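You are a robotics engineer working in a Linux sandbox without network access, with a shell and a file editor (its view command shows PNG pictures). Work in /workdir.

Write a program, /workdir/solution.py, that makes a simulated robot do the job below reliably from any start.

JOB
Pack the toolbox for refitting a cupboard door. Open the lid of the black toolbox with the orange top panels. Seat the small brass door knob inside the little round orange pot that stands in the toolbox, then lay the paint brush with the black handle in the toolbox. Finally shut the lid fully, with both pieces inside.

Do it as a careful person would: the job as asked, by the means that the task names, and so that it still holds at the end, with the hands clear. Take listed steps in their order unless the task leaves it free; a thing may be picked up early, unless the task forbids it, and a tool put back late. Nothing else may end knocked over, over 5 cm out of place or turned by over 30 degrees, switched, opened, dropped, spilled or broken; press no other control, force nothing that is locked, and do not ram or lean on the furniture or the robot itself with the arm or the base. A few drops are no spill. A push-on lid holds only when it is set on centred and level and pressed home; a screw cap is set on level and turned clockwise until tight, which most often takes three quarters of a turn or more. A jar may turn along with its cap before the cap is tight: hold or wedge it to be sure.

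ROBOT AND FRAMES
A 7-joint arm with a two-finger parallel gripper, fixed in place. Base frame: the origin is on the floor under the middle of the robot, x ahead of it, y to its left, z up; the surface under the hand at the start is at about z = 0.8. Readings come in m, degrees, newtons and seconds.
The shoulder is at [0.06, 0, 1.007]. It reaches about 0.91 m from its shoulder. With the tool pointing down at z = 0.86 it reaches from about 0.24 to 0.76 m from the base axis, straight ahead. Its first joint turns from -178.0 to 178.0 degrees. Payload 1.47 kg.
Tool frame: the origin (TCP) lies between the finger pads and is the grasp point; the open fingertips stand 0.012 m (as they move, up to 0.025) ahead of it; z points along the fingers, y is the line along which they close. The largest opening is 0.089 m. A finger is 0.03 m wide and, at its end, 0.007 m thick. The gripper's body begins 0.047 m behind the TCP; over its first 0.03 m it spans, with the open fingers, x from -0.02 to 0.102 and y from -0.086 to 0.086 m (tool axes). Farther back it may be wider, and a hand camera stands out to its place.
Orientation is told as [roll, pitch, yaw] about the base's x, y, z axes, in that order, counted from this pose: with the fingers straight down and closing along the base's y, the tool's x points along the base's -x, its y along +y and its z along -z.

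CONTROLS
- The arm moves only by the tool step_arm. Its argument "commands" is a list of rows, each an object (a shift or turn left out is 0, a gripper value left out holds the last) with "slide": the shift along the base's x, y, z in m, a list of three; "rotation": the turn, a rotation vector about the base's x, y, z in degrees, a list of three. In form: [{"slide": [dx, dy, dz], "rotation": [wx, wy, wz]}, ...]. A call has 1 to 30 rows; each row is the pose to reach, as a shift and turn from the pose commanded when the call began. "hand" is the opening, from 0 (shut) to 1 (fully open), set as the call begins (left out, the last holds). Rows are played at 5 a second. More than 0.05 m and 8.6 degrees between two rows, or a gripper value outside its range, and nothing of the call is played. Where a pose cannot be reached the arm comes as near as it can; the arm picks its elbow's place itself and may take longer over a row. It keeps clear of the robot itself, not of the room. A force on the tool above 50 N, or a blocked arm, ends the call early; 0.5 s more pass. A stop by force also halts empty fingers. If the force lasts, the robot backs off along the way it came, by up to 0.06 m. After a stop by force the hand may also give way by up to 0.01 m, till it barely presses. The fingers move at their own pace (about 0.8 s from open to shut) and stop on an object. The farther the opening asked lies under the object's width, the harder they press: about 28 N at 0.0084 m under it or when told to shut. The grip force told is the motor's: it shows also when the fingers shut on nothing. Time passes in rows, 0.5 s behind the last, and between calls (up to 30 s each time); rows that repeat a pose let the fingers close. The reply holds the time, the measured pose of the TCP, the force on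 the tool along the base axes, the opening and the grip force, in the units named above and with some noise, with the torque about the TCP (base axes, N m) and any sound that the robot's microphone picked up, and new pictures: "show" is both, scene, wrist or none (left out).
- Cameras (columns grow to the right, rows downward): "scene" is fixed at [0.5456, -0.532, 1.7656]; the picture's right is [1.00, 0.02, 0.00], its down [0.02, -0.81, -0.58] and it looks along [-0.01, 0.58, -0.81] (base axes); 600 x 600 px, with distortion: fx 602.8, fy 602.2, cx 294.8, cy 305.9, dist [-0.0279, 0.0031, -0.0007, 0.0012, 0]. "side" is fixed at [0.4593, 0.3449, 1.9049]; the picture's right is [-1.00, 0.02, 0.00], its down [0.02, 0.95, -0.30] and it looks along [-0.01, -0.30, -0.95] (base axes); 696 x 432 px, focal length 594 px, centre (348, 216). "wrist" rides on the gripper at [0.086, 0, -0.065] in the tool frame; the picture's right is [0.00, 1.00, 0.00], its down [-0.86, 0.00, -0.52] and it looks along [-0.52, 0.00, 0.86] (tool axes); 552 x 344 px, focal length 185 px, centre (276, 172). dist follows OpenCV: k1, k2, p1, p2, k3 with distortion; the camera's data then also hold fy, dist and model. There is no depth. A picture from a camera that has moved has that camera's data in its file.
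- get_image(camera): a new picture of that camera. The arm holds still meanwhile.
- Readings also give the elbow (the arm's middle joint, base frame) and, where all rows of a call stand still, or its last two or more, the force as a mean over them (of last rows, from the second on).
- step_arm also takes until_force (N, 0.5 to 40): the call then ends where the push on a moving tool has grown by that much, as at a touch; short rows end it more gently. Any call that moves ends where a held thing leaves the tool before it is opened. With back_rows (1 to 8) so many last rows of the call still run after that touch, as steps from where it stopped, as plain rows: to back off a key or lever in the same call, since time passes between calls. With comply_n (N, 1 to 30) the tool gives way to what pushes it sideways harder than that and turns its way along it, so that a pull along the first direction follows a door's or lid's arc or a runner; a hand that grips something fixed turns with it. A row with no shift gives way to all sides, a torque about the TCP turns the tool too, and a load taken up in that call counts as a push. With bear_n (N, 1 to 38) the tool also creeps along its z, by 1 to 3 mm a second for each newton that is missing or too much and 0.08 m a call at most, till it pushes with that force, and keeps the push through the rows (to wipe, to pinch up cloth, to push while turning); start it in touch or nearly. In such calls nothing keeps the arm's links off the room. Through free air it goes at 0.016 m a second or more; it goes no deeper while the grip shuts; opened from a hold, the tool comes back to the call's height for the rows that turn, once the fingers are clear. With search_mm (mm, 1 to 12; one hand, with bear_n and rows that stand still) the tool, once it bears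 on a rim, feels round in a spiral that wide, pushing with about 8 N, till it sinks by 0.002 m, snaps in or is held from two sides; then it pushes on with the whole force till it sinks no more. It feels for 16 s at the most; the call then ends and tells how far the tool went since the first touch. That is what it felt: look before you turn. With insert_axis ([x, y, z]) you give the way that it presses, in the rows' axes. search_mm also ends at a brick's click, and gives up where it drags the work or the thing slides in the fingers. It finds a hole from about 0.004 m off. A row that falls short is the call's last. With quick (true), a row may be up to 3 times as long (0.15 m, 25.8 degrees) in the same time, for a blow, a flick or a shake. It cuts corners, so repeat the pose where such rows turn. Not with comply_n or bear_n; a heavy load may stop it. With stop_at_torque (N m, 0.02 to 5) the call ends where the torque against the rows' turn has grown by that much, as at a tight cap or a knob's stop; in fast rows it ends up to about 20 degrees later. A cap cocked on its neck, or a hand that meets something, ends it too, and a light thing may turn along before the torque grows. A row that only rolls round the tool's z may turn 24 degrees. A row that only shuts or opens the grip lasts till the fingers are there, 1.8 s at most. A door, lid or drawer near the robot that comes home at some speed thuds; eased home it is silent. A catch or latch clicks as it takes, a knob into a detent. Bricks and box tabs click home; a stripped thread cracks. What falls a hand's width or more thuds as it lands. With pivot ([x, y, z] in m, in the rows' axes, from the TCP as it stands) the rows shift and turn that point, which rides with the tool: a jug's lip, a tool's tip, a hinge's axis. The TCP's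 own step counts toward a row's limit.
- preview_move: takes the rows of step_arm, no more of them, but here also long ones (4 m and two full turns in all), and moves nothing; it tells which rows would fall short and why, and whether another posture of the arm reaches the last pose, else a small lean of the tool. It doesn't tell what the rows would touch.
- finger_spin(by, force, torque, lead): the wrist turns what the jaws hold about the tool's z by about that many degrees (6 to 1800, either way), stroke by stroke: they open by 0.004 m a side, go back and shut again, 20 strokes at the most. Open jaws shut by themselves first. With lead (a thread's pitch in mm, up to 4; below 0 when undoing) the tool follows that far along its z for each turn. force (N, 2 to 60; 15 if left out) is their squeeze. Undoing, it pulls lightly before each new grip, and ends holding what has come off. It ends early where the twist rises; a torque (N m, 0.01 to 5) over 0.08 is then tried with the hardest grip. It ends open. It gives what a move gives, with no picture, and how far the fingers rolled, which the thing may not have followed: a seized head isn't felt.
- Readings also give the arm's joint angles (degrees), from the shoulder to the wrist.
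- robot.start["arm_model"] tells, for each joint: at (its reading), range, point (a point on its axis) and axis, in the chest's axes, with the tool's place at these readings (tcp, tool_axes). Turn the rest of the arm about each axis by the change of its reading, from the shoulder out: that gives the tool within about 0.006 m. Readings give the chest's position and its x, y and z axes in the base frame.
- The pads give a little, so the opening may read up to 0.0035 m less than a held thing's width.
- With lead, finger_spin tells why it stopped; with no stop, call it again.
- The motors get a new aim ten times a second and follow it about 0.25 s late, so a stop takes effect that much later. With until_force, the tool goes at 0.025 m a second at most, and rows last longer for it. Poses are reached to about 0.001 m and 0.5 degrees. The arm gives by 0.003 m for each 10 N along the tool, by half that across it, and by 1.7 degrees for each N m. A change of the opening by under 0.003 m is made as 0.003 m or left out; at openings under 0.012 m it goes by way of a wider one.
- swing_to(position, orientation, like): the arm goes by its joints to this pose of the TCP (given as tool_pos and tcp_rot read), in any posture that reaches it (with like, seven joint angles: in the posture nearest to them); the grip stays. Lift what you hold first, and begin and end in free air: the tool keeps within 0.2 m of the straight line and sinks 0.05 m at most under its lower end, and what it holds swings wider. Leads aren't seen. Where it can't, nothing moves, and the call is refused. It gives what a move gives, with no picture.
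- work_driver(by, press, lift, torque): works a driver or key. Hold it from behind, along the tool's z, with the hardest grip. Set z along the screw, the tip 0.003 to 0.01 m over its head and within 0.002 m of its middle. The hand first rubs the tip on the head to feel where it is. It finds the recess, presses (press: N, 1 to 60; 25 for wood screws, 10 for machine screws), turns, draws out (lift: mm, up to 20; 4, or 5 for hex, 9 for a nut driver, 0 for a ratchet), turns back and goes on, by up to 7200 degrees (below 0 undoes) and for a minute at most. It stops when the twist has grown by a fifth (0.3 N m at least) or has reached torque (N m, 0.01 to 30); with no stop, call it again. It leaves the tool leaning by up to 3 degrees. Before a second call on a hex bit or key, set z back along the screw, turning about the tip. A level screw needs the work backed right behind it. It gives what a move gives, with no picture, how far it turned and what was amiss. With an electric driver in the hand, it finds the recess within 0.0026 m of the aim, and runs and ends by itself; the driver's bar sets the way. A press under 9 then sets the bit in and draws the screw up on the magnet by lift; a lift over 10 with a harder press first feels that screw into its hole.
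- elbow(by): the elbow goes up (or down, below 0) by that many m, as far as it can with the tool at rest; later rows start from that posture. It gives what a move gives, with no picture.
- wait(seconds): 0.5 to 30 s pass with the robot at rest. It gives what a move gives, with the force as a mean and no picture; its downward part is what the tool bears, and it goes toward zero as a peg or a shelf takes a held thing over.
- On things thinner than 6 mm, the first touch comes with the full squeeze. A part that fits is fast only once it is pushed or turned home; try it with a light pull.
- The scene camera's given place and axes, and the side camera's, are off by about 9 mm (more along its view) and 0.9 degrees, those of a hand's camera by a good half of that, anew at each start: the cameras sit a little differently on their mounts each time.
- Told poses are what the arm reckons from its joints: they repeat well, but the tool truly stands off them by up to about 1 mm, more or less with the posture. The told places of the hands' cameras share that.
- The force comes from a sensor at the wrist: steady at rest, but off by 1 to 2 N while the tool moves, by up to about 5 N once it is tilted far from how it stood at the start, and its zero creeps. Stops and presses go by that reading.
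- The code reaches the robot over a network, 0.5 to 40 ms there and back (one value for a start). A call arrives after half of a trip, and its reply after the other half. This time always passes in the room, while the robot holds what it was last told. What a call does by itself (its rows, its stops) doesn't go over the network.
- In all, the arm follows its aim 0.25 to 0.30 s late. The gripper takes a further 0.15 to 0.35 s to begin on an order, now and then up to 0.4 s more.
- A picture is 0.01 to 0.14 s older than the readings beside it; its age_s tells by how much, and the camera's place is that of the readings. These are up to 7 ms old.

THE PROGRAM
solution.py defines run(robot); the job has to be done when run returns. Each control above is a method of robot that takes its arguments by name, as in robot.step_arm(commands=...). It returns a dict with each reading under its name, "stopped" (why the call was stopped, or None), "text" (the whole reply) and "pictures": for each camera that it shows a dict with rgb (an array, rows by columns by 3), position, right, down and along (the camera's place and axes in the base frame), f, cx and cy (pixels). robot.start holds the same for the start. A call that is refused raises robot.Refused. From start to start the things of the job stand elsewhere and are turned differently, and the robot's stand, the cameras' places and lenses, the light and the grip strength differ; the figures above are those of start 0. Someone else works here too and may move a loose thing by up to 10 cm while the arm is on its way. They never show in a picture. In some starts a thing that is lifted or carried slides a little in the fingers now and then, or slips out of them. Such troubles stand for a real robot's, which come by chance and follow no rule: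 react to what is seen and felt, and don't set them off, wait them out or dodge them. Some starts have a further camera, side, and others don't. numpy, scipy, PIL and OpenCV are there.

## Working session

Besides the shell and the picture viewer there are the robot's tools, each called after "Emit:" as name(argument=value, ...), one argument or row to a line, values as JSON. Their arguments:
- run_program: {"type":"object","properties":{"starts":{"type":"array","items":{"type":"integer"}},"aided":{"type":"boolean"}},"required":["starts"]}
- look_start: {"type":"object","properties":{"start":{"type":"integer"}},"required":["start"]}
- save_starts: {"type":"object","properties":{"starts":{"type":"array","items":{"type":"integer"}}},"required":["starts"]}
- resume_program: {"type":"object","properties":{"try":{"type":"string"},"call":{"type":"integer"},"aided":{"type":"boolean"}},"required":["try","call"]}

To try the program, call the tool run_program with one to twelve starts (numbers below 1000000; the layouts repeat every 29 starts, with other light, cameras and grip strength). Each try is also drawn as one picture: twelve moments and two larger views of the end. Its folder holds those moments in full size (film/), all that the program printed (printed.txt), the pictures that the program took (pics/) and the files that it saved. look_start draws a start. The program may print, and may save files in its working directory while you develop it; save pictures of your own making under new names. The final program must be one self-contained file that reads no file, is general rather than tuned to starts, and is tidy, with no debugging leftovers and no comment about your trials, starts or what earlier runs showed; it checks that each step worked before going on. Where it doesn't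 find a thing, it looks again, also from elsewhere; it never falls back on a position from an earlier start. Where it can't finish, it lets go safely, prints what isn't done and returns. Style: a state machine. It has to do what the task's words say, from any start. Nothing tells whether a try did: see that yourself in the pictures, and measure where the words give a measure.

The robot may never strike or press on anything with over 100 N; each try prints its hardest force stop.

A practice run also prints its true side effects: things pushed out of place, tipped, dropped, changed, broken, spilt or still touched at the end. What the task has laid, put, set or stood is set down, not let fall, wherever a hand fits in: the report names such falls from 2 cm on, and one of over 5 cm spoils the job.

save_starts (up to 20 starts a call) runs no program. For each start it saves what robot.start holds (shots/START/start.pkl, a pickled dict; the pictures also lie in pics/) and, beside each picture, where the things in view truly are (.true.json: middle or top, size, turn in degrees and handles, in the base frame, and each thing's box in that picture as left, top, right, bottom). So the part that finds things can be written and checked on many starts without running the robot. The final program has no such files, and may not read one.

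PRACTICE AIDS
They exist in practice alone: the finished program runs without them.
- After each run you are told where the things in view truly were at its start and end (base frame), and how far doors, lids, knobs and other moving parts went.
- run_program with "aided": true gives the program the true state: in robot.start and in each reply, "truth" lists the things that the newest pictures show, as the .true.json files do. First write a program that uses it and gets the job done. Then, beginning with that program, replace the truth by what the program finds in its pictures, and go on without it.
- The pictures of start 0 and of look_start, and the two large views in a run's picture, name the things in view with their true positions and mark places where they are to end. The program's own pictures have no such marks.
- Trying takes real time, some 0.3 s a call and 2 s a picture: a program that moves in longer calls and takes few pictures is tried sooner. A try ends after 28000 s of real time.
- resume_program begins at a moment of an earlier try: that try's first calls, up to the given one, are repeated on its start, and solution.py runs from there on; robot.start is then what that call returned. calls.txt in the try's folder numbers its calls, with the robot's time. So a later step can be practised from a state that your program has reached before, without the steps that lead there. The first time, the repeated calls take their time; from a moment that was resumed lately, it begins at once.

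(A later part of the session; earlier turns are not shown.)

```bash
cd /workdir/my; cat src/a_head.py src/b_world.py src/c_arm.py
```

```text
"""Packs the toolbox: lid open, brass knob into the orange pot, black brush into the box, lid shut."""
import copy
from collections import Counter

import cv2
import numpy as np
from scipy import ndimage, sparse
from scipy.optimize import least_squares
from scipy.sparse.csgraph import dijkstra
from scipy.spatial.transform import Rotation

BENCH = 0.8
UP = np.array([0.0, 0.0, 1.0])
FULL_OPENING = 0.089
RING = 24
rad = np.radians


class Setback(Exception):
    """A step did not work out; the state machine decides what to try next."""


class Stuck(Exception):
    """The arm cannot go on without dragging something along."""


# ---------------------------------------------------------------- geometry

def unit(v):
    v = np.asarray(v, float)
    return v / np.maximum(np.linalg.norm(v, axis=-1, keepdims=True), 1e-12)


def level(angle):
    """Horizontal unit vectors with the given headings."""
    return np.stack([np.cos(angle), np.sin(angle), np.zeros_like(angle)], -1)


def turn(axis, angle):
    """Rotation matrices about the given axes; broadcasts."""
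    vector = np.asarray(axis, float) * np.asarray(angle, float)[..., None]
    return Rotation.from_rotvec(vector.reshape(-1, 3)).as_matrix().reshape(vector.shape + (3,))


def turn_between(target, source):
    """Rotation vectors that take the source frames to the target frames."""
    m = target @ np.swapaxes(source, -1, -2)
    v = 0.5 * np.stack([m[..., 2, 1] - m[..., 1, 2], m[..., 0, 2] - m[..., 2, 0], m[..., 1, 0] - m[..., 0, 1]], -1)
    sine = np.linalg.norm(v, axis=-1, keepdims=True)
    cosine = (np.trace(m, axis1=-2, axis2=-1)[..., None] - 1) / 2
    return v * np.arctan2(sine, cosine) / np.maximum(sine, 1e-9)


def turn_about_up(target, source):
    m = target @ source.T
    return np.arctan2(m[1, 0] - m[0, 1], m[0, 0] + m[1, 1])


def hand_frame(heading, pitch=0.0, roll=0.0):
    """Tool axes with the camera towards heading; pitch leans the fingers that way, roll across it."""
    heading, pitch, roll = np.broadcast_arrays(heading, pitch, roll)
    return turn(UP, heading) @ turn([1, 0, 0], roll) @ turn([0, -1, 0], pitch) @ np.diag([1.0, -1.0, -1.0])


def apply(frames, vectors):
    return (frames @ np.asarray(vectors, float)[..., None])[..., 0]


def place_points(poses, points):
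    """Points of a thing's own frame, for each of its poses (x, y, yaw)."""
    return np.swapaxes(turn(UP, poses[:, 2]) @ points.T, 1, 2) + (poses * [1, 1, 0])[:, None]


def wrap(angle):
    return (angle + np.pi) % (2 * np.pi) - np.pi


def combinations(*values):
    return [v.ravel() for v in np.meshgrid(*values, indexing="ij")]


def rings(*profile):
    """Points on a solid of revolution about z, given as (radius, height) pairs."""
    return np.vstack([r * level(2 * np.pi * np.arange(RING) / RING) + z * UP for r, z in profile])


def block_distance(*excess):
    """Signed distance to a block, from how far a point lies outside it along each axis."""
    outside = np.sqrt(sum(np.maximum(e, 0) ** 2 for e in excess))
    return outside + np.minimum(np.maximum.reduce(excess), 0)


def segment_distance(points, a, b):
    offset, along = points - a[:, None], (b - a)[:, None]
    t = np.clip((offset * along).sum(-1) / (along * along).sum(-1), 0, 1)
    return np.linalg.norm(offset - t[..., None] * along, axis=-1)


# ---------------------------------------------------------------- the arm's model

SHOULDER = np.array([0.06, 0.0, 1.007])
POLE = np.array([-0.11, 0.17])
JOINT_LOW = rad([-172, -113, -172, 30, -172, -92, -172])
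JOINT_HIGH = rad([172, 115, 172, 172, 172, 170, 172])
JOINT_OFFSETS = np.array([[0, 0, 0], [0, 0, 0], [0, 0, .293], [.0525, 0, 0], [-.0775, 0, .3425], [0, 0, 0],
                          [-.076, 0, .097]])
FLANGE_TO_TCP, WRIST_TO_TCP = 0.1498, 0.2468
LINK_BALLS = {
    1: [(0, .06, .07, .058), (0, .02, .13, .055), (0, 0, .19, .052)],
    2: [(0, 0, -.06, .052), (.0525, 0, 0, .054)],
    3: [(0, -.07, 0, .054), (-.04, -.07, .045, .052), (-.0775, -.045, .085, .052), (-.0775, 0, .1, .05),
        (-.0775, 0, .15, .048), (-.0775, 0, .19, .046)],
    4: [(0, -.01, -.125, .04), (0, -.04, -.09, .034), (0, -.055, -.05, .036), (0, -.045, 0, .048)],
    5: [(0, 0, 0, .048), (0, .035, 0, .05), (-.04, .01, 0, .048), (-.076, 0, 0, .046), (-.035, .015, .035, .046),
        (-.076, 0, .05, .042), (-.076, 0, .09, .042)]}
ARM_BALLS = sum(map(len, LINK_BALLS.values()))
PALM_BALLS = [(.004, .027, -.07, .027), (.004, -.027, -.07, .027), (.004, 0, -.07, .027), (0, .016, -.115, .037),
              (0, -.016, -.115, .037), (-.038, 0, -.1, .025), (.087, 0, -.082, .028), (.055, 0, -.11, .016),
              (0, 0, -.165, .04)]
CAMERA_PLACE = np.array([0.086, 0.0, -0.065])
CAMERA_LEAN = rad(31)


def fingertip(opening):
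    """How far the fingertips stand ahead of the TCP."""
    return -0.030 + np.sqrt(0.055 ** 2 - (opening / 2 - 0.009) ** 2)


def knuckle(opening):
    return opening / 2 + 0.051 - 0.16 * max(opening - 0.04, 0), fingertip(opening) - 0.068 - 0.2 * max(opening - 0.04, 0)


def hand_balls(opening, load=None):
    """Balls (x, y, z, radius) in the tool frame that fill the palm, the finger links, the pads and the load."""
    tip, half = fingertip(opening), opening / 2
    out, back = knuckle(opening)
    balls = list(PALM_BALLS)
    for side in (1, -1):
        balls += [(0, side * (out - .008), back - .004, .009), (0, side * (half + .012), tip - .046, .014)]
    for side, x in zip(*combinations([1, -1], [1, -1])):
        balls += [(x * .012, side * (half + .0035), tip - .004, .004), (x * .009, side * (half + .0065), tip - .02, .007)]
    return np.array(balls) if load is None else np.vstack([balls, load])


def forward(q):
    """Joint origins, link frames, TCP and tool axes for joint angles q of shape (..., 7)."""
    q = np.asarray(q, float)
    frame = np.broadcast_to(np.eye(3), q.shape[:-1] + (3, 3))
    place = np.broadcast_to(SHOULDER, q.shape[:-1] + (3,))
    places, frames = [], []
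    for i, offset in enumerate(JOINT_OFFSETS):
        x, y, z = frame[..., 0], frame[..., 1], frame[..., 2]
        place = place + offset[0] * x + offset[2] * z
        c, s = np.cos(q[..., i, None]), np.sin(q[..., i, None])
        frame = np.stack([c * x - s * z, y, c * z + s * x] if i % 2 else [c * x + s * y, c * y - s * x, z], -1)
        places.append(place)
        frames.append(frame)
    return places, frames, place + FLANGE_TO_TCP * frame[..., 2], frame * [-1, -1, 1]


def inverse(q, place, axes, steps, keep_swivel=False):
    """Least joint motion from q to a tool pose, as the robot makes it; also tells where the pose is met."""
    for step in range(steps + 1):
        places, frames, tcp, tool = forward(q)
        error = np.concatenate([place - tcp, 0.3 * turn_between(axes, tool)], -1)
        if step == steps:
            break
        joint_axes = np.stack([f[..., 1 if i % 2 else 2] for i, f in enumerate(frames)], -2)
        rows = np.concatenate([np.cross(joint_axes, tcp[..., None, :] - np.stack(places, -2)), 0.3 * joint_axes], -1)
        if keep_swivel:
            rows[..., 2, :] = 0
        gram = np.swapaxes(rows, -1, -2) @ rows + 3e-5 * np.eye(6)
        change = (rows @ np.linalg.solve(gram, error[..., None]))[..., 0]
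        q = q + change * np.minimum(1, 0.5 / np.maximum(np.abs(change).max(-1, keepdims=True), 1e-9))
        q[..., 3] = np.maximum(q[..., 3], rad(26))
    return q, np.linalg.norm(error, axis=-1) < 1e-3


def within_limits(q):
    return ((q > JOINT_LOW) & (q < JOINT_HIGH)).all(-1)


def postures(place, axes, swivels=(0, 40, -40)):
    """Elbow-up joint solutions for tool poses; returns the pose each belongs to, and the solutions."""
    index, flip, swivel = combinations(np.arange(len(place)), [1, -1], rad(swivels))
    along = axes[index, :, 2]
    flange = place[index] - WRIST_TO_TCP * along - SHOULDER
    inward = unit(0.15 * UP - flange * [1, 1, 0] - 0.5 * flange * UP)
    wrist = flange + 0.076 * flip[:, None] * unit(inward - along * (inward * along).sum(-1, keepdims=True))
    near = np.linalg.norm(wrist, axis=1) < 0.67
    index, flip, swivel, wrist = index[near], flip[near], swivel[near], wrist[near]
    span, upper, fore = np.clip(np.linalg.norm(wrist, axis=1), 0.1, 0.64), 0.2977, 0.3512
    q = np.zeros((len(index), 7))
    q[:, 3] = np.arccos((span ** 2 - upper ** 2 - fore ** 2) / (2 * upper * fore)) + rad(22.9)
    q[:, 1] = (np.arctan2(np.hypot(wrist[:, 0], wrist[:, 1]), wrist[:, 2]) - rad(10.2)
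               - np.arccos(np.clip((span ** 2 + upper ** 2 - fore ** 2) / (2 * span * upper), -1, 1)))
    q[:, 2] = swivel
    reached = forward(q)[0][4] - SHOULDER
    q[:, 0] = np.arctan2(wrist[:, 1], wrist[:, 0]) - np.arctan2(reached[:, 1], reached[:, 0])
    m = np.swapaxes(forward(q)[1][3], -1, -2) @ (axes[index] * [-1, -1, 1])
    q[:, 4] = np.arctan2(flip * m[:, 1, 2], flip * m[:, 0, 2])
    q[:, 5] = flip * np.arccos(np.clip(m[:, 2, 2], -1, 1))
    q[:, 6] = np.arctan2(flip * m[:, 2, 1], -flip * m[:, 2, 0])
    q, met = inverse(q, place[index], axes[index], 9, keep_swivel=True)
    q = wrap(q)
    good = met & within_limits(q)
    return index[good], q[good]


def ball_centres(q, tool_balls):
    places, frames, tcp, tool = forward(q)
    parts = [(places[i], frames[i], np.array(balls)) for i, balls in LINK_BALLS.items()] + [(tcp, tool, tool_balls)]
    centres = [p[:, None] + np.swapaxes(f @ b[:, :3].T, 1, 2) for p, f, b in parts]
    return np.concatenate(centres, 1).astype("f4"), np.concatenate([b[:, 3] for _, _, b in parts]).astype("f4")


def own_room(centres, radii):
    """Least gap between the arm and itself, its stand and the camera pole."""
    x, y, z = np.moveaxis(centres, -1, 0)
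    gap = (np.hypot(x - POLE[0], y - POLE[1]) - 0.05 - radii).min(1)
    outer = slice(15, ARM_BALLS + len(PALM_BALLS) + 4)
    column = np.sqrt((x - SHOULDER[0]) ** 2 + y ** 2 + np.maximum(z - SHOULDER[2], 0) ** 2) - 0.08 - radii
    gap = np.minimum(gap, column[:, 15:].min(1))
    for a, b, part in ((0, 3, outer), (8, 11, slice(ARM_BALLS, None))):
        distance = segment_distance(centres[:, part], centres[:, a], centres[:, b]) - 0.068 - radii[part]
        gap = np.minimum(gap, distance.min(1))
    return gap


# ---------------------------------------------------------------- the toolbox and the room

HALF_LENGTH, HALF_WIDTH = 0.213, 0.113
FLOOR, RIM = BENCH + 0.006, BENCH + 0.115
HINGE = np.array([0.0, 0.114, BENCH + 0.117])
HANDLE = np.array([0.0, -0.144, 0.058])
HANDLE_THICKNESS = 0.016
LID_OPEN = rad(105)
SLIDE_SCALE = np.array([1.0, 1.0, 0.24])
PANEL_INNER, PANEL_OUTER, PANEL_HALF, PANEL_TOP, RIB_TOP, RIB_PITCH = 0.0809, 0.1895, 0.0746, 0.038, 0.0416, 0.04


class Toolbox:
    """Pose of the toolbox. Its x runs along the handle, its y towards the hinge; the lid's frame starts there."""

    def __init__(self, x, y, yaw, lid=0.0):
        self.centre, self.yaw, self.lid = np.array([x, y, 0.0]), yaw, lid
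        self.axes = turn(UP, yaw)

    def pose(self):
        return np.array([self.centre[0], self.centre[1], self.yaw])

    def with_lid(self, lid):
        return Toolbox(*self.pose(), lid)

    def to_base(self, points):
        return self.centre + np.asarray(points, float) @ self.axes.T

    def to_local(self, points):
        return (points - self.centre) @ self.axes

    def lid_axes(self):
        return self.axes @ turn([-1, 0, 0], self.lid)

    def on_lid(self, points):
        return self.to_base(HINGE) + apply(self.lid_axes(), points)

    def footprint_distance(self, points):
        local = np.abs(self.to_local(points))
        return block_distance(local[..., 0] - HALF_LENGTH, local[..., 1] - HALF_WIDTH)

    def distances(self, points):
        """Distances of points to the walls and lid, and to the handle."""
        x, y, z = np.moveaxis(self.to_local(points).astype("f4"), -1, 0)
        x = np.abs(x)
        ring = np.abs(block_distance(x - HALF_LENGTH + 0.007, np.abs(y) - HALF_WIDTH + 0.007)) - 0.007
        y, height = y - float(HINGE[1]), z - float(HINGE[2])
        c, s = float(np.cos(self.lid)), float(np.sin(self.lid))
        across, above = c * y - s * height + 0.114, s * y + c * height
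        slab = block_distance(x - 0.21, np.abs(across) - 0.11, np.abs(above - 0.017) - 0.017)
        panels = block_distance(np.abs(x - 0.135) - 0.055, np.abs(across) - PANEL_HALF, np.abs(above - 0.03) - 0.012)
        handle = block_distance(x - 0.066, np.abs(across + 0.03) - 0.006, np.abs(above - 0.045) - 0.019)
        return np.minimum(block_distance(ring, z - RIM), np.minimum(slab, panels)), handle


CELL = 0.008
GRID_X, GRID_Y = np.meshgrid(np.arange(-0.5, 1.16, CELL), np.arange(-1.1, 1.1, CELL))
GRID = np.stack([GRID_X, GRID_Y, np.full_like(GRID_X, BENCH)], -1)
GRID_RADIUS = np.hypot(GRID_X - SHOULDER[0], GRID_Y)
LEVELS = BENCH + CELL * np.arange(46)
LOW_THINGS, TALLEST = BENCH + 0.028, BENCH + 0.22


def cell_of(points):
    rows = np.clip(np.rint((points[..., 1] - GRID_Y[0, 0]) / CELL), 0, GRID_X.shape[0] - 1)
    columns = np.clip(np.rint((points[..., 0] - GRID_X[0, 0]) / CELL), 0, GRID_X.shape[1] - 1)
    return rows.astype(int), columns.astype(int)


def distance_map(points, busy=False):
    """Distance of each grid cell from these points and from the busy cells."""
    busy = np.zeros(GRID_X.shape, bool) | busy
    busy[cell_of(points)] = True
    return ndimage.distance_transform_edt(~busy) * CELL


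def read_map(image, points):
    cells = (points - GRID[0, 0]) / CELL
    return ndimage.map_coordinates(image, [cells[..., 1], cells[..., 0]], order=1, mode="nearest")


class Room:
    """What the arm must keep clear of: the bench, a height map of the things on it, and the toolbox.

    The pot and the box's contents, of which the pot is the first, are kept in the box's frame.
    doubt is how much farther the arm's links keep from mapped things, once they have met something.
    tolls are functions that put a cost on reaches which come close to something.
    """

    def __init__(self):
        self.box, self.pot, self.contents, self.doubt, self.tolls = None, None, [], 0.0, []
        self.set_heights(np.where(GRID_RADIUS > 0.24, TALLEST, BENCH))

    def set_heights(self, heights):
        self.heights = heights
        solid = (LEVELS <= heights[..., None]) & (heights[..., None] > LOW_THINGS)
        self.field = (ndimage.distance_transform_edt(~solid) * CELL - CELL / 2).astype("f4")

    def with_box(self, box):
        room = copy.copy(self)
        room.box = box
        return room

    def with_toll(self, toll):
        room = copy.copy(self)
        room.tolls = self.tolls + [toll]
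        return room

    def softened(self, points, reach):
        """A copy of the room in which the hand may enter what is mapped within reach of these points, at a cost."""
        def toll(place, axes, opening, lift):
            return -60 * np.minimum(self.hand_gap(place, axes, opening, close=True), 0)

        room = self.with_toll(toll)
        room.set_heights(np.where(distance_map(points) < reach, BENCH, self.heights))
< truncated lines 345-411 >
...t = 3 * np.maximum(0.09 - np.abs(q[..., 1]), 0) + 0.5 * np.maximum(0.25 - np.abs(q[..., 5]), 0)
    return 8 * (np.maximum(0.35 - slack, 0) ** 2).sum(-1) + straight


def motions(room, stations, cost, now=None, swivels=(0, 40, -40), enough=0.02, keep=800):
    """Tests several tool paths, and finds the best posture for each one that the arm can follow.

    stations: one (places, axes, gap arguments) for each pose along the paths, the hardest end first.
    Returns a list of (index of the path, postures along it, cost), cheapest first.
    """
    hopeful = np.argsort(cost)[:np.isfinite(cost).sum()]
    for place, axes, arguments in stations:
        if len(hopeful):
            hopeful = hopeful[room.hand_gap(place[hopeful], axes[hopeful], **arguments) > 0]
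    place, axes, _ = stations[0]
    stretch = np.linalg.norm(place[hopeful] - WRIST_TO_TCP * axes[hopeful, :, 2] - SHOULDER, axis=1)
    hopeful = hopeful[stretch < 0.73][:3 * keep]
    if not len(hopeful):
        return []
    index, q = postures(place[hopeful], axes[hopeful], swivels)
    index = hopeful[index]
    least, worst, track = np.full(len(q), enough), np.zeros(len(q)), q[:, None][:, :0]
    for count, (place, axes, arguments) in enumerate(stations):
        if not len(index):
            return []
        q, met = inverse(q, place[index], axes[index], 4 if count else 0)
        least = np.minimum(least, room.gap(q, **arguments))
        worst = np.maximum(worst, strain(q))
        track = np.concatenate([track, q[:, None]], 1)
        total = cost[index] + worst + 1.2 * (1 - least / enough) ** 2 + 0.15 * np.abs(track[:, 0, 2])
        if now is not None:
            total += 0.1 * np.linalg.norm((q - now) * JOINT_WEIGHTS, axis=1)
        order = np.argsort(total)
        order = order[(met & within_limits(q) & (least > 0))[order]][:keep if count else 3 * keep]
        index, q, least, worst, track, total = (a[order] for a in (index, q, least, worst, track, total))
    return [(index[i], track[i], total[i]) for i in np.sort(np.unique(index, return_index=True)[1])]


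def can_follow(room, q, stations):
    """Whether the arm stays clear on its way through the stations of one path, if it starts in this very posture."""
    q = q[None]
    for place, axes, arguments in stations:
        q, met = inverse(q, place, axes, 4)
        if not (met & within_limits(q) & (room.gap(q, **arguments) > -0.003))[0]:
            return False
    return True


def route(room, start, goal, opening, load, wanted):
    """Joint waypoints from start to goal whose straight connections keep the wanted gap, or None."""
    end_gaps = room.gap(np.array([start, goal]), opening, load)

    def length(a, b):
        return np.linalg.norm((a - b) * JOINT_WEIGHTS, axis=-1)

    def spare(q):
        need = np.minimum(end_gaps[0] - 0.002 + 0.05 * length(q, start), end_gaps[1] - 0.002 + 0.05 * length(q, goal))
        return room.gap(q, opening, load) - np.minimum(need, wanted)

    def open_between(a, b):
        a, b = np.broadcast_arrays(a, b)
        free = np.ones(len(a), bool)
        count = int(length(a, b).max(initial=0) / 0.05) + 2
        for fractions in np.array_split(np.random.default_rng(0).permutation(np.linspace(0, 1, count)), 4):
            if free.any() and len(fractions):
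                q = a[free, None] + fractions[:, None] * (b - a)[free, None]
                free[free] = spare(q.reshape(-1, 7)).reshape(len(q), -1).min(1) > 0
        return free

    if open_between(start[None], goal[None])[0]:
        return [goal]
    rng, trees = np.random.default_rng(1), [[[start]], [[goal]]]
    for spread in (0.6, 1.0, 1.6, 1.0, 2.2):
        nodes = start + rng.uniform(-0.2, 1.2, (900, 1)).clip(0, 1) * (goal - start)
        nodes += spread * rng.uniform(0.3, 1, (900, 1)) * (
            rng.normal(size=(900, 7)) * rad([22, 22, 12, 25, 20, 25, 25]) - rad([0, 18, 0, 0, 0, 0, 0]))
        nodes = nodes[within_limits(nodes)]
        nodes = nodes[spare(nodes) > 0.005]
        if not len(nodes):
            continue
        for chains in trees:
            tips = np.array([chain[-1] for chain in chains])
            linked = open_between(tips[:1], nodes)
            parents = np.where(linked, 0, length(nodes[:, None], tips).argmin(1))
            linked[parents > 0] = open_between(tips[parents[parents > 0]], nodes[parents > 0])
            chains += [chains[parent] + [node] for parent, node in zip(parents[linked], nodes[linked])]
        a, b = (np.array([chain[-1] for chain in chains]) for chains in trees)
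        nearest = length(a[:, None], b).argmin(1)
        joined = [np.array(trees[0][i] + trees[1][nearest[i]][::-1]) for i in np.flatnonzero(open_between(a, b[nearest]))]
        if joined:
            path = min(joined, key=lambda points: length(points[1:], points[:-1]).sum())
            return list(path[1:][length(path[1:], path[:-1]) > 0])
    return None


# ---------------------------------------------------------------- pictures

class View:
    """A picture from the hand camera, with the camera's pose corrected by its measured mounting error."""

    def __init__(self, picture, reading):
        self.rgb = np.asarray(picture["rgb"]).astype("f4")
        self.told_place = np.array(picture["position"], float)
        u, _, v = np.linalg.svd(np.column_stack([picture[k] for k in ("right", "down", "along")]))
        self.told_axes = u @ v
        self.focal = picture["f"]
        self.middle = np.array([picture["cx"], picture["cy"]], float) - 0.5
        self.mount(np.zeros(6))
        self.visible = self.past_the_hand(reading)

    def mount(self, error):
        self.place = self.told_place + self.told_axes @ error[:3]
        self.axes = self.told_axes @ Rotation.from_rotvec(error[3:]).as_matrix()

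    def project(self, points):
        local = (points - self.place) @ self.axes
        return self.middle + self.focal * local[..., :2] / np.maximum(local[..., 2:], 1e-3)

    def past_the_hand(self, reading):
        """Mask of the pixels that the gripper does not cover."""
        opening, axes = max(reading["width"], 0), tool_axes(reading)
        tip, (out, back) = fingertip(opening), knuckle(opening)
        mask = np.ones(self.rgb.shape[:2], "u1")
        finger = [(x, opening / 2 + y, tip - z) for x, y, z in zip(*combinations([-.016, .016], [0, .012], [0, .04]))]
        link = [(x, y, z) for x in (-.012, .012) for y, z in ((opening / 2, tip - .035), (out + .002, back + .004),
                                                               (opening / 2 + .02, tip - .035), (out, -.08), (0, -.05))]
        palm = list(zip(*combinations([-.02, .03], [-.052, .052], [-.046, -.08])))
        for part in (finger, link, palm):
            for side in (1, -1):
                pixels = self.project(reading["tool_pos"] + (np.array(part) * [1, side, 1]) @ axes.T)
                cv2.fillConvexPoly(mask, cv2.convexHull(pixels.clip(-3000, 3000).astype("i4")), 0)
        return cv2.erode(mask, np.ones((15, 15), "u1"))

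    def masked(self, corners, inside):
        """A copy of the view that shows only what is inside, or else outside, the convex outline of these points."""
        view, depth = copy.copy(self), (corners - self.place) @ self.axes[:, 2]
        covered = np.zeros_like(self.visible)
        if (depth > 0.02).sum() > 2:
            outline = self.project(corners[depth > 0.02]).clip(-3000, 3000).astype("i4")
            cv2.fillConvexPoly(covered, cv2.convexHull(outline), 1)
        view.visible = self.visible * (covered == inside)
        return view

    def without(self, corners):
        return self.masked(corners, False)

    def sample(self, points, image=None):
        """Values of the picture at a 2-D array of points in the room, and which of them are in view."""
        pixels = self.project(points).astype("f4")
        values = cv2.remap(self.rgb if image is None else image, pixels, None, cv2.INTER_LINEAR,
                           borderMode=cv2.BORDER_REPLICATE)
        return values, cv2.remap(self.visible, pixels, None, cv2.INTER_NEAREST) > 0


# ---------------------------------------------------------------- driving the arm

HAND_DOWN = np.diag([-1.0, 1.0, -1.0])


def tool_axes(reading):
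    return Rotation.from_euler("xyz", reading["tcp_rot"], degrees=True).as_matrix() @ HAND_DOWN


class Arm:
    """The robot's controls in terms of absolute poses."""

    def __init__(self, robot, room):
        self.robot, self.room = robot, room
        self.mount_error = np.zeros(6)
        self.load = None
        self.note(robot.start)

    def note(self, reading, aim=None):
        """Takes in a reply. The next rows count from the aim if the tool got there, else from where it is."""
        self.reading = reading
        self.q = rad(reading["joint angles"])
        self.opening = max(reading["width"], 0.0)
        self.tcp = np.array(reading["tool_pos"], float)
        self.stopped = reading.get("stopped")
        self.blocked = "blocked" in (self.stopped or "")
        if self.blocked:
            self.room.doubt = min(self.room.doubt + 0.02, 0.04)
        arrived = aim is not None and not self.stopped and np.linalg.norm(aim[0] - self.tcp) < 0.01
        self.place, self.axes = aim if arrived else (self.tcp, tool_axes(reading))
        return arrived

    def follow(self, poses, step=0.03, angle=7.0, **options):
        """Moves the tool straight from pose to pose; tells whether it arrived."""
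        rows, (place, axes) = [], (self.place, self.axes)
        for goal, goal_axes in poses:
            spin = Rotation.from_matrix(goal_axes @ axes.T).as_rotvec()
            count = int(max(np.linalg.norm(goal - place) / step, np.linalg.norm(spin) / rad(angle)) + 0.999) or 1
            rows += [(place + t * (goal - place), turn(spin, t) @ axes) for t in np.arange(1, count + 1) / count]
            place, axes = goal, goal_axes
        for first in range(0, len(rows), 30):
            part = rows[first:first + 30]
            commands = [{"slide": (p - self.place).tolist(),
                         "rotation": Rotation.from_matrix(a @ self.axes.T).as_rotvec(degrees=True).tolist()}
                        for p, a in part]
            if not self.note(self.robot.step_arm(commands=commands, **options), part[-1]):
                return False
        return True

    def move(self, place, axes=None, **options):
        return self.follow([(np.asarray(place, float), self.axes if axes is None else axes)], **options)

    def withdraw(self, place, step):
        """Moves straight to a place; where a link is blocked, the elbow is moved aside. Tells whether it got there."""
        for nudge in (0.03, -0.06, 0.0):
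            if self.move(place, step=step) or np.linalg.norm(self.tcp - place) < 0.012:
                return True
            if self.blocked and nudge:
                self.note(self.robot.elbow(by=nudge))
        return False

    def set_opening(self, opening):
        reading = self.robot.step_arm(commands=[{}], hand=float(np.clip(opening / FULL_OPENING, 0, 1)))
        self.note(reading, (self.place, self.axes))
        return self.opening

    def holds(self, width):
        """Whether something is still between the fingers; after a stop they are given time to shut."""
        return (self.robot.wait(seconds=0.8)["width"] if self.stopped else self.opening) > width / 2

    def swing(self, goal):
        """One short move in joint space; where the robot refuses it, the tool is led along the same curve."""
        _, _, place, axes = forward(goal)
        orientation = Rotation.from_matrix(axes @ HAND_DOWN).as_euler("xyz", degrees=True)
        try:
            reading = self.robot.swing_to(position=place.tolist(), orientation=orientation.tolist(),
                                          like=np.degrees(goal).tolist())
            self.note(reading, (place, axes))
        except self.robot.Refused:
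            self.follow(zip(*forward(np.linspace(self.q, goal, 9)[1:])[2:]), step=0.045)
        if self.stopped:
            raise Setback("the arm was stopped on its way: %s" % self.stopped)

    def off_posture(self, q):
        centres, _ = ball_centres(np.array([q, self.q]), hand_balls(self.opening))
        return np.linalg.norm(centres[0] - centres[1], axis=1).max()

    def travel(self, goal):
        """Takes the arm to a posture along a clear route."""
        for _ in range(4):
            routes = (route(self.room, self.q, goal, self.opening, self.load, gap) for gap in (0.025, 0.012, 0.004))
            waypoints = next(filter(None, routes), None)
            if waypoints is None:
                raise Setback("no clear route for the arm")
            legs, last = [], self.q
            for point in waypoints:
                count = int(np.max(np.abs(point - last) / rad([45, 35, 45, 45, 60, 50, 100]))) + 1
                legs += list(np.linspace(last, point, count + 1)[1:])
                last = point
            for leg in legs:
                self.swing(leg)
                if self.off_posture(leg) > 0.07:
                    break
            else:
                return
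        raise Setback("the arm did not take the planned posture")

    def photo(self):
        """A picture from the hand camera, with the gripper and what it holds masked out."""
        view = View(self.robot.get_image(camera="wrist")["pictures"]["wrist"], self.reading)
        view.mount(self.mount_error)
        if self.load is None:
            return view
        ball = rings((0.5, -0.9), (1, 0), (0.5, 0.9))
        return view.without(self.tcp + np.vstack([row[:3] + row[3] * ball for row in self.load]) @ self.axes.T)

    def look(self, target, distance, headings=range(0, 360, 30), surface=np.eye(3)):
        """Takes a picture of a point from about that distance, with open fingers.

        surface holds the axes of the face to look down on; the headings, in degrees, count from its x.
        """
        heading, pitch, roll, scale = combinations(rad(headings), rad([-30, -15, 0, 15, 30, 45]), rad([0, -20, 20]),
                                                   [1, 1.3])
        sight = surface @ hand_frame(heading, pitch, roll)
        axes = sight @ turn([0, 1, 0], CAMERA_LEAN - rad(15))
        camera = target - distance * scale[:, None] * sight[..., 2]
        cost = 3 * (1 + sight[..., 2] @ surface[:, 2]) + scale
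        rays = np.linspace(0.1, 1, 25)[:, None, None] * (camera - target)
        cost += 3 * ((self.room.box.distances(target + rays)[0] < 0.02) & (rays @ surface[:, 2] > 0.05)).any(0)
        stations = [(camera - apply(axes, CAMERA_PLACE), axes, {"opening": FULL_OPENING, "load": self.load})]
        found = motions(self.room, stations, cost, self.q, enough=0.05, swivels=(0,))
        if not found:
            raise Setback("no pose to look from")
        self.travel(found[0][1][0])
        if self.load is None and self.opening < FULL_OPENING - 0.005:
            self.set_opening(FULL_OPENING)
        return self.photo()
```

```bash
cd /workdir/my; sed -n 112,195p src/b_world.py; cat src/d_box.py src/e_room.py
```

```text
        """A copy of the room in which the hand may enter what is mapped within reach of these points, at a cost."""
        def toll(place, axes, opening, lift):
            return -60 * np.minimum(self.hand_gap(place, axes, opening, close=True), 0)

        room = self.with_toll(toll)
        room.set_heights(np.where(distance_map(points) < reach, BENCH, self.heights))
        return room

    def without_pot(self):
        room = copy.copy(self)
        room.contents = self.contents[1:]
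        return room

    def contents_distance(self, local):
        """Distances of rows of points, in the box's frame, to the things that lie in the box."""
        distance = np.ones(local.shape[:-1])
        for a, b, radius, top in self.contents:
            distance = np.minimum(distance, block_distance(segment_distance(local, a[None], b[None]) - radius,
                                                           local[..., 2] - top))
        return distance

    def floor_spare(self, local):
        """How far each row of points, in the box's frame, keeps from the box's walls and contents."""
        walls = np.minimum(0.188 - np.abs(local[..., 0]), 0.096 - np.abs(local[..., 1]))
        return np.minimum(walls, self.contents_distance(local)).min(1)

    def spare(self, centres, radii, arm_balls, box=None, close=False, on_handle=False):
        """Room to spare for rows of balls (the arm's, the hand's, then a load's), beyond a safety margin.

        box: the toolbox as it will then stand, if not as it does now.
        close: for close work, where the hand, whose place is known best, needs less room to spare than the arm.
        on_handle: the fingers may touch the handle.
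        """
        palm, fingers, pads = arm_balls, arm_balls + len(PALM_BALLS), arm_balls + len(PALM_BALLS) + 4
        margin, weight = np.zeros(len(radii), "f4"), np.ones(len(radii), "f4")
        margin[:palm], margin[palm:fingers], margin[fingers:pads] = 0.01, 0.003, 0.001
        if close:
            weight[palm:], weight[fingers:], weight[pads:] = 2, 3, 6
        z = centres[..., 2]
        layer = np.clip(np.rint((z - BENCH) / CELL), 0, len(LEVELS) - 1).astype(int)
        distance = self.field[cell_of(centres) + (layer,)] + np.maximum(z - LEVELS[-1], 0)
        distance[:, :palm] -= self.doubt
        low = fingers if close else len(radii)
        distance[:, :low] = np.minimum(distance[:, :low], z[:, :low] - BENCH - 0.012)
        box = box or self.box
        if box is not None:
            body, handle = box.distances(centres)
            if on_handle:
                handle[:, fingers:] = 1
            else:
                body[:, palm:] = np.minimum(body[:, palm:], self.contents_distance(box.to_local(centres[:, palm:])))
            distance = np.minimum(distance, np.minimum(body, handle))
        return ((distance - radii - margin) * weight).min(1)

    def hand_gap(self, place, axes, opening, load=None, **options):
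        balls = hand_balls(opening, load)
        return self.spare(place[:, None] + np.swapaxes(axes @ balls[:, :3].T, 1, 2), balls[:, 3], 0, **options)

    def gap(self, q, opening, load=None, **options):
        """Room to spare for each posture of the arm; load holds the balls of a held thing in the tool frame."""
        centres, radii = ball_centres(q, hand_balls(opening, load))
        return np.minimum(self.spare(centres, radii, ARM_BALLS, **options), own_room(centres, radii))


# ---------------------------------------------------------------- planning

JOINT_WEIGHTS = np.array([1.0, 1.0, 0.6, 0.8, 0.5, 0.5, 0.25])


def strain(q):
    """Cost of postures near joint limits, or with a straight shoulder, elbow or wrist."""
    slack = np.minimum(q - JOINT_LOW, JOINT_HIGH - q)
    straight = 3 * np.maximum(0.09 - np.abs(q[..., 1]), 0) + 0.5 * np.maximum(0.25 - np.abs(q[..., 5]), 0)
    return 8 * (np.maximum(0.35 - slack, 0) ** 2).sum(-1) + straight


def motions(room, stations, cost, now=None, swivels=(0, 40, -40), enough=0.02, keep=800):
    """Tests several tool paths, and finds the best posture for each one that the arm can follow.

    stations: one (places, axes, gap arguments) for each pose along the paths, the hardest end first.
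    Returns a list of (index of the path, postures along it, cost), cheapest first.
    """
    hopeful = np.argsort(cost)[:np.isfinite(cost).sum()]
    for place, axes, arguments in stations:


# ---------------------------------------------------------------- finding the toolbox

def warmth(rgb):
    """How orange a colour is, whatever its brightness."""
    return (rgb[..., 0] - rgb[..., 2]) / (rgb.sum(-1) + 40)


def patch(centre, reach, step):
    """A square grid of level points about a centre."""
    x, y = np.meshgrid(*[np.arange(-reach, reach + step / 2, step)] * 2)
    return np.stack([x, y, 0 * x], -1) + centre


def mosaic(views, points):
    """Colours at a grid of points: the median over the views that show them, NaN where none does."""
    colours, seen = (np.array(a) for a in zip(*[view.sample(points) for view in views]))
    colours = np.sort(np.where(seen[..., None], colours, np.nan), axis=0)
    count = seen.sum(0)[None, ..., None]
    return sum(np.take_along_axis(colours, np.maximum(count - k, 0) // 2, 0)[0] for k in (0, 1)) / 2


def lid_samples():
    """Points in the lid's frame on the orange panels and on the dark top around them."""
    x, y = combinations([-.175, -.135, -.095, .095, .135, .175], [-.06, -.02, .02, .06])
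    on = np.stack([x, y - HINGE[1], np.full_like(x, PANEL_TOP)], -1)
    x, y = np.hstack([combinations([-.175, -.135, -.095, .095, .135, .175], [-.09, .09]),
                      combinations([-.203, -.066, .066, .203], [-.06, 0, .06])])
    return on, np.stack([x, y - HINGE[1], np.full_like(x, PANEL_TOP - 0.003)], -1)


def search_panels(views, box):
    """Rough pose of the toolbox near this one, where its panels fall best on orange; None if they do not show."""
    shifts = np.arange(-0.12, 0.121, 0.008)
    poses = box.pose() + np.column_stack(combinations(shifts, shifts, rad(np.arange(-30, 31, 3))))
    contrast = -0.1 * np.linalg.norm((poses - box.pose()) * SLIDE_SCALE, axis=1)
    for sign, samples in zip((1, -1), lid_samples()):
        points = place_points(poses, box.to_local(box.on_lid(samples)))
        for view in views:
            values, seen = view.sample(points, np.minimum(warmth(view.rgb), 0.25))
            contrast += sign * (values * seen).mean(1) / len(views)
    return Toolbox(*poses[contrast.argmax()], box.lid) if contrast.max() > 0.04 else None


def find_shut_box(views):
    """Rough pose of the shut toolbox anywhere in the views, up to a half turn; None if it is not there."""
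    points = GRID + (HINGE[2] + PANEL_TOP - BENCH) * UP
    warm = np.nan_to_num(warmth(mosaic(views, points))).clip(0, 0.25).astype("f4")
    best = (0.0, None)
    for yaw in rad(np.arange(0, 180, 4)):
        x, y, _ = np.moveaxis(np.abs(patch(0, 0.24, CELL) @ turn(UP, yaw)), -1, 0)
        panel = (x > PANEL_INNER) & (x < PANEL_OUTER) & (y < PANEL_HALF)
        rest = (x < 0.21) & (y < 0.11) & ~panel
        score = cv2.filter2D(warm, -1, panel / panel.sum() - rest / rest.sum())
        if score.max() > best[0]:
            best = (score.max(), Toolbox(*points.reshape(-1, 3)[score.argmax(), :2], yaw))
    return best[1] if best[0] > 0.09 else None


def panel_marks():
    """Points on the panels' edges and ribs in the lid's frame, with the line's direction and outward normal."""
    marks = []
    for side in (1, -1):
        for x in side * np.linspace(PANEL_INNER + 0.018, PANEL_OUTER - 0.018, 6):
            marks += [(x, y, RIB_TOP, 1, 0, 0, 0, 0, 0) for y in (-RIB_PITCH, 0, RIB_PITCH)]
            marks += [(x, s * PANEL_HALF, PANEL_TOP, 1, 0, 0, 0, s, 0) for s in (1, -1)]
        for y in (-0.061, -0.052, -0.026, -0.014, 0.014, 0.026, 0.052, 0.061):
            marks += [(side * x, y, PANEL_TOP, 0, 1, 0, side * s, 0, 0) for x, s in ((PANEL_INNER, -1), (PANEL_OUTER, 1))]
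    marks = np.array(marks)
    return marks[:, :3] - [0, HINGE[1], 0], marks[:, 3:6], marks[:, 6:]


def measure_marks(view, box, reach):
    """Where the panels' edges and ribs show in a view, searched within reach pixels of where they should."""
    local, along, outward = panel_marks()
    points = box.on_lid(local)
    pixels = view.project(points)
    tangent = unit(view.project(box.on_lid(local + 0.001 * along)) - pixels)
    normal = tangent[:, ::-1] * [-1, 1]
    is_rib = ~outward.any(1)
    normal[((view.project(box.on_lid(local + 0.001 * outward)) - pixels) * normal).sum(1) < 0] *= -1
    offsets = np.arange(-reach - 3, reach + 3.01, 0.25)
    zoom = np.clip(0.22 / np.abs((points - view.place) @ view.axes[:, 2]), 1, 3)[:, None]
    line = pixels[:, None] + offsets[:, None] * (zoom * normal)[:, None]
    red = sum(ndimage.map_coordinates(view.rgb[..., 0], np.moveaxis(line + k * tangent[:, None], -1, 0)[::-1], order=1)
              for k in (-1, 0, 1)) / 3
    response = np.where(is_rib[:, None], 12 * ndimage.gaussian_filter1d(red, 6, order=2),
                        -ndimage.gaussian_filter1d(red, 3, order=1))
    peak = response[:, 12:-12].argmax(1) + 12
    before, top, after = (response[np.arange(len(peak)), peak + k] for k in (-1, 0, 1))
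    offset = offsets[peak] + 0.125 * (before - after) / np.minimum(before - 2 * top + after, -1e-9)
    facing = unit(view.place - points) @ box.lid_axes()[:, 2] > 0.45
    good = view.sample(points[None])[1][0] & facing & (top > 2.5) & (np.abs(offset) < reach - 0.3)
    return local[good], (pixels + offset[:, None] * zoom * normal)[good], (normal / zoom)[good]


def fit_box(views, box, mount_error=None, free_lid=False):
    """Refines the box's pose on the panels' edges; given a mount error to start from, it refines that too.

    Returns the box (None if too few edges fit) and the mount error.
    """
    start = np.concatenate([box.pose(), [box.lid], np.zeros(6) if mount_error is None else mount_error])
    free = np.array([True] * 3 + [free_lid] + [mount_error is not None] * 6)
    values = start.copy()

    def model(chosen):
        values[free] = chosen
        if mount_error is not None:
            for view in views:
                view.mount(values[4:])
        return Toolbox(*values[:4])

    def misfit(chosen):
        trial = model(chosen)
        gaps = [((view.project(trial.on_lid(local)) - pixels) * normal).sum(1)
                for view, (local, pixels, normal) in zip(views, marks)]
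        return np.concatenate(gaps + [5 * (values - start)])

    for reach in (7, 5, 3, 2):
        marks = [measure_marks(view, model(values[free]), reach) for view in views]
        result = least_squares(misfit, values[free], loss="cauchy", f_scale=0.15 * reach, x_scale=1e-3, max_nfev=15)
        box = model(result.x)
    fitting = (np.abs(result.fun[:-len(start)]) < 1.2).sum()
    good = fitting >= 30 and fitting > 0.6 * len(result.fun) and np.linalg.norm(values[:2] - start[:2]) < 0.04
    return (box if good else None), values[4:]


def lid_in_place(view, box):
    """Whether a close view shows the panels within a few mm of where this pose of the box puts them."""
    local, pixels, normal = measure_marks(view, box, 7)
    near = np.abs(((view.project(box.on_lid(local)) - pixels) * normal).sum(1)) < 4.5
    return near.sum() >= 6 and near.mean() > 0.75


def facing_right_way(views, box, odds=1.0):
    """The panels look the same after a half turn; the handle, which lies towards the front, tells which way it is."""
    x, y = np.meshgrid(np.linspace(-0.04, 0.04, 17), np.linspace(-0.014, 0.014, 15))
    strip = HANDLE + np.stack([x, y, 0 * x], -1)
    options, relief = [box, Toolbox(*box.pose() + [0, 0, np.pi])], [0.0, 0.0]
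    for view in views:
        samples = [view.sample(option.on_lid(strip)) for option in options]
        if all(seen.all() for _, seen in samples):
            for i, (colours, _) in enumerate(samples):
                relief[i] += np.abs(np.diff(np.log(colours.mean((1, 2)) + 10))).sum()
    return options[int(relief[1] > odds * relief[0])]


# ---------------------------------------------------------------- mapping the things on the bench

def texture(view):
    """Fine detail of a picture at even contrast, with a fourth channel that counts it as seen."""
    red, green, blue = np.moveaxis(np.log(view.rgb + 25), -1, 0)
    channels = np.dstack([(red + green + blue) / 3, 2 * (red - blue), 2 * (green - red)])
    detail = cv2.GaussianBlur(channels, (0, 0), 0.9) - cv2.GaussianBlur(channels, (0, 0), 2.5)
    detail /= np.sqrt(cv2.GaussianBlur((detail ** 2).sum(-1), (0, 0), 3) + 0.015 ** 2)[..., None]
    return np.dstack([detail, np.ones_like(red)]) * cv2.erode(view.visible, np.ones((5, 5), "u1"))[..., None]


def agreement(views, levels):
    """Plane sweep: how well the views agree on the detail in each grid cell, at each height."""
    textures, step, colour = [texture(view) for view in views], CELL / 2, np.array([[1.0, 1, 1, 0]])
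    size, scores = (2 * GRID.shape[1], 2 * GRID.shape[0]), []
    for z in levels:
        total, squares = np.zeros(size[::-1] + (4,), "f4"), np.zeros(size[::-1], "f4")
        for view, detail in zip(views, textures):
            lens = np.array([[view.focal, 0, view.middle[0]], [0, view.focal, view.middle[1]], [0, 0, 1]])
            corner = GRID[0, 0] + [-step / 2, -step / 2, z - BENCH] - view.place
            warp = lens @ view.axes.T @ np.column_stack([[step, 0, 0], [0, step, 0], corner])
            flat = cv2.warpPerspective(detail, warp, size, flags=cv2.WARP_INVERSE_MAP | cv2.INTER_LINEAR)
            total += flat
            squares += cv2.transform(flat * flat, colour)
        pairs = cv2.GaussianBlur(total[..., 3] * (total[..., 3] - 1) + 4, (0, 0), 1.5)
        score = cv2.GaussianBlur(cv2.transform(total * total, colour) - squares, (0, 0), 1.5) / pairs
        scores.append(cv2.resize(score, None, fx=0.5, fy=0.5, interpolation=cv2.INTER_AREA))
    return np.array(scores)


def ramp(values, low, high):
    return np.clip((values - low) / (high - low), 0, 1)


def tones(rgb, grey):
    """Brightness, warmth and hue (0 red, 1 yellow) of colours, measured against the lid's dark grey."""
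    red, green, blue = np.moveaxis(np.nan_to_num(rgb) / grey, -1, 0)
    total = red + green + blue
    return total / 3, (red - blue) / (total + 0.7), (green - blue) / np.maximum(red - blue, 0.02)


def disc(radius, step):
    return (np.linalg.norm(patch(0, np.ceil(radius / step) * step, step), axis=-1) <= radius).astype("f4")


def disc_contrast(image, radius, rim, step):
    """Mean of an image over a disc about each pixel, and its mean over the ring around that."""
    outer = disc(radius + rim, step)
    inner = disc(radius, step)
    inner = np.pad(inner, (len(outer) - len(inner)) // 2)
    return [cv2.filter2D(image.astype("f4"), -1, k / k.sum()) for k in (inner, outer - inner)]


def past_the_box(views, box):
    corners = box.to_base(np.column_stack(combinations([-.218, .218], [-.118, .118], [BENCH, RIM + 0.045])))
    return [view.without(corners) for view in views]


def into_the_box(views, box):
    mouth = box.to_base(np.column_stack(combinations(np.linspace(-0.2, 0.2, 21), np.linspace(-0.1, 0.1, 11), [RIM])))
    return [view.masked(mouth, True) for view in views]


def past_the_robot(views):
    column = SHOULDER + rings((0.11, -0.3), (0.11, 0.1))
    stand = np.column_stack(combinations([-0.16, 0.18], [-0.15, 0.24], [0.3, 0.75]))
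    return [view.without(column).without(stand) for view in views]


def whole_boards(tall):
    """A tall dark board shows only in patches: joins these, and squares off and enlarges the long ones."""
    tall = ndimage.binary_closing(tall, disc(0.09, CELL)).astype("u1")
    for outline in cv2.findContours(tall, cv2.RETR_EXTERNAL, cv2.CHAIN_APPROX_SIMPLE)[0]:
        middle, size, angle = cv2.minAreaRect(outline)
        if max(size) * CELL > 0.15:
            size = size + np.where(np.equal(size, max(size)), 0.16, 0.05) / CELL
            cv2.fillConvexPoly(tall, np.rint(cv2.boxPoints((middle, tuple(size), angle))).astype("i4"), 1)
    return tall


def map_heights(views, box, knob, grey):
    """Heights of the things around the toolbox, from the plane sweep and from the dark mouths of open tubs."""
    levels = np.arange(BENCH - 3 * CELL, TALLEST + 3 * CELL, CELL)
    scores = agreement(past_the_robot(views), levels)
    peaks = (scores > 0.15) & (scores > 0.8 * scores.max(0))
    labels, count = ndimage.label(peaks)
    mass = ndimage.sum(scores - 0.15, labels, np.arange(count + 1))
    found = (peaks & (mass[labels] > 2.0)).any(0) & (scores.argmax(0) < len(levels) - 2)
    heights = np.where(found, levels[scores.argmax(0)], BENCH).clip(BENCH)
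    tops = GRID + (heights - BENCH)[..., None] * UP
    heights[sum(view.sample(tops)[1].astype(int) for view in past_the_box(views, box)) < 2] = BENCH
    from_knob = np.ones_like(heights) if knob is None else distance_map(knob.place)
    heights[from_knob < 0.028] = BENCH
    labels, _ = ndimage.label(ndimage.binary_dilation(heights > LOW_THINGS))
    speck = np.bincount(labels.ravel())[labels] < np.where(from_knob < 0.07, 90, 28)
    heights[speck & (heights > LOW_THINGS)] = BENCH
    heights = np.maximum(heights, BENCH + 0.2 * whole_boards(heights > BENCH + 0.17))

    brightness = tones(mosaic(views, GRID + 0.085 * UP), grey)[0]
    inside, around = disc_contrast((brightness > 0.05) & (brightness < 0.4), 0.07, 0.03, CELL)
    score = inside - around
    if score.max() > 0.5:
        heights[distance_map(GRID.reshape(-1, 3)[score.argmax()]) < 0.08] = BENCH + 0.088
    heights[(box.footprint_distance(GRID) < 0.012) | (GRID_RADIUS < 0.15)] = BENCH
    seen = sum(view.sample(GRID + 0.1 * UP)[1].astype(int) for view in views)
    return np.where((seen < 2) & (GRID_RADIUS > 0.24), TALLEST, heights)


class Bench:
    """Plan of the bench top: how far each grid cell lies inside its edge, where it is bare, and where things lie."""

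    def __init__(self, views, box, things, heights, grey):
        views, from_box = past_the_box(views, box), box.footprint_distance(GRID)
        from_things = distance_map(np.vstack([box.centre] + [thing.points() for thing in things]))
        dark, seen = 0, 0
        for view in views:
            colours, visible = view.sample(GRID)
            brightness, warm, _ = tones(colours, grey)
            dark = dark + (visible & (brightness < 1.8) & (np.abs(warm) < 0.03))
            seen = seen + visible
        flat = heights < BENCH + 0.02
        self.bare = (seen >= 2) & (dark > 0.6 * seen) & flat
        labels, _ = ndimage.label(ndimage.binary_opening(self.bare & (dark > 0.75 * seen), disc(0.02, CELL)))
        beside = labels[(np.minimum(from_box, from_things) < 0.08) & (GRID_RADIUS > 0.25) & (labels > 0)]
        top = np.isin(labels, beside) & (GRID_RADIUS > 0.25) | (from_box < -0.08) | (from_things < 0.02)
        area = np.zeros(top.shape, "u1")
        cv2.fillConvexPoly(area, cv2.convexHull(np.argwhere(top)[:, ::-1].astype("i4")), 1)
        self.depth = ndimage.distance_transform_edt(area) * CELL

        brightness, warm, _ = tones(mosaic(views, GRID + 0.004 * UP), grey)
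        white = (brightness > 2) & (warm - 0.02 * brightness < np.where(self.depth > 0.024, -0.01, -0.04))
        self.cords = (brightness < 0.7 * ndimage.median_filter(brightness, 7)) & (from_box > 0.03)
        paper = ndimage.binary_opening(white, np.ones((2, 2)))
        coloured = (warm > 0.07) & ndimage.binary_dilation(area, disc(0.016, CELL))
        tall = ndimage.binary_fill_holes(ndimage.binary_closing(heights > LOW_THINGS))
        stand = (GRID_RADIUS < 0.14) | (np.linalg.norm(GRID[..., :2] - POLE, axis=-1) < 0.06)
        self.busy = (paper | coloured | ndimage.binary_opening(tall, np.ones((4, 4))) | stand) & (from_box > 0)

    def clearance(self, things):
        """Distance of each grid cell from whatever stands or lies on the bench, the toolbox aside."""
        return distance_map(np.vstack([SHOULDER] + [thing.points() for thing in things]), self.busy) - CELL / 2
```

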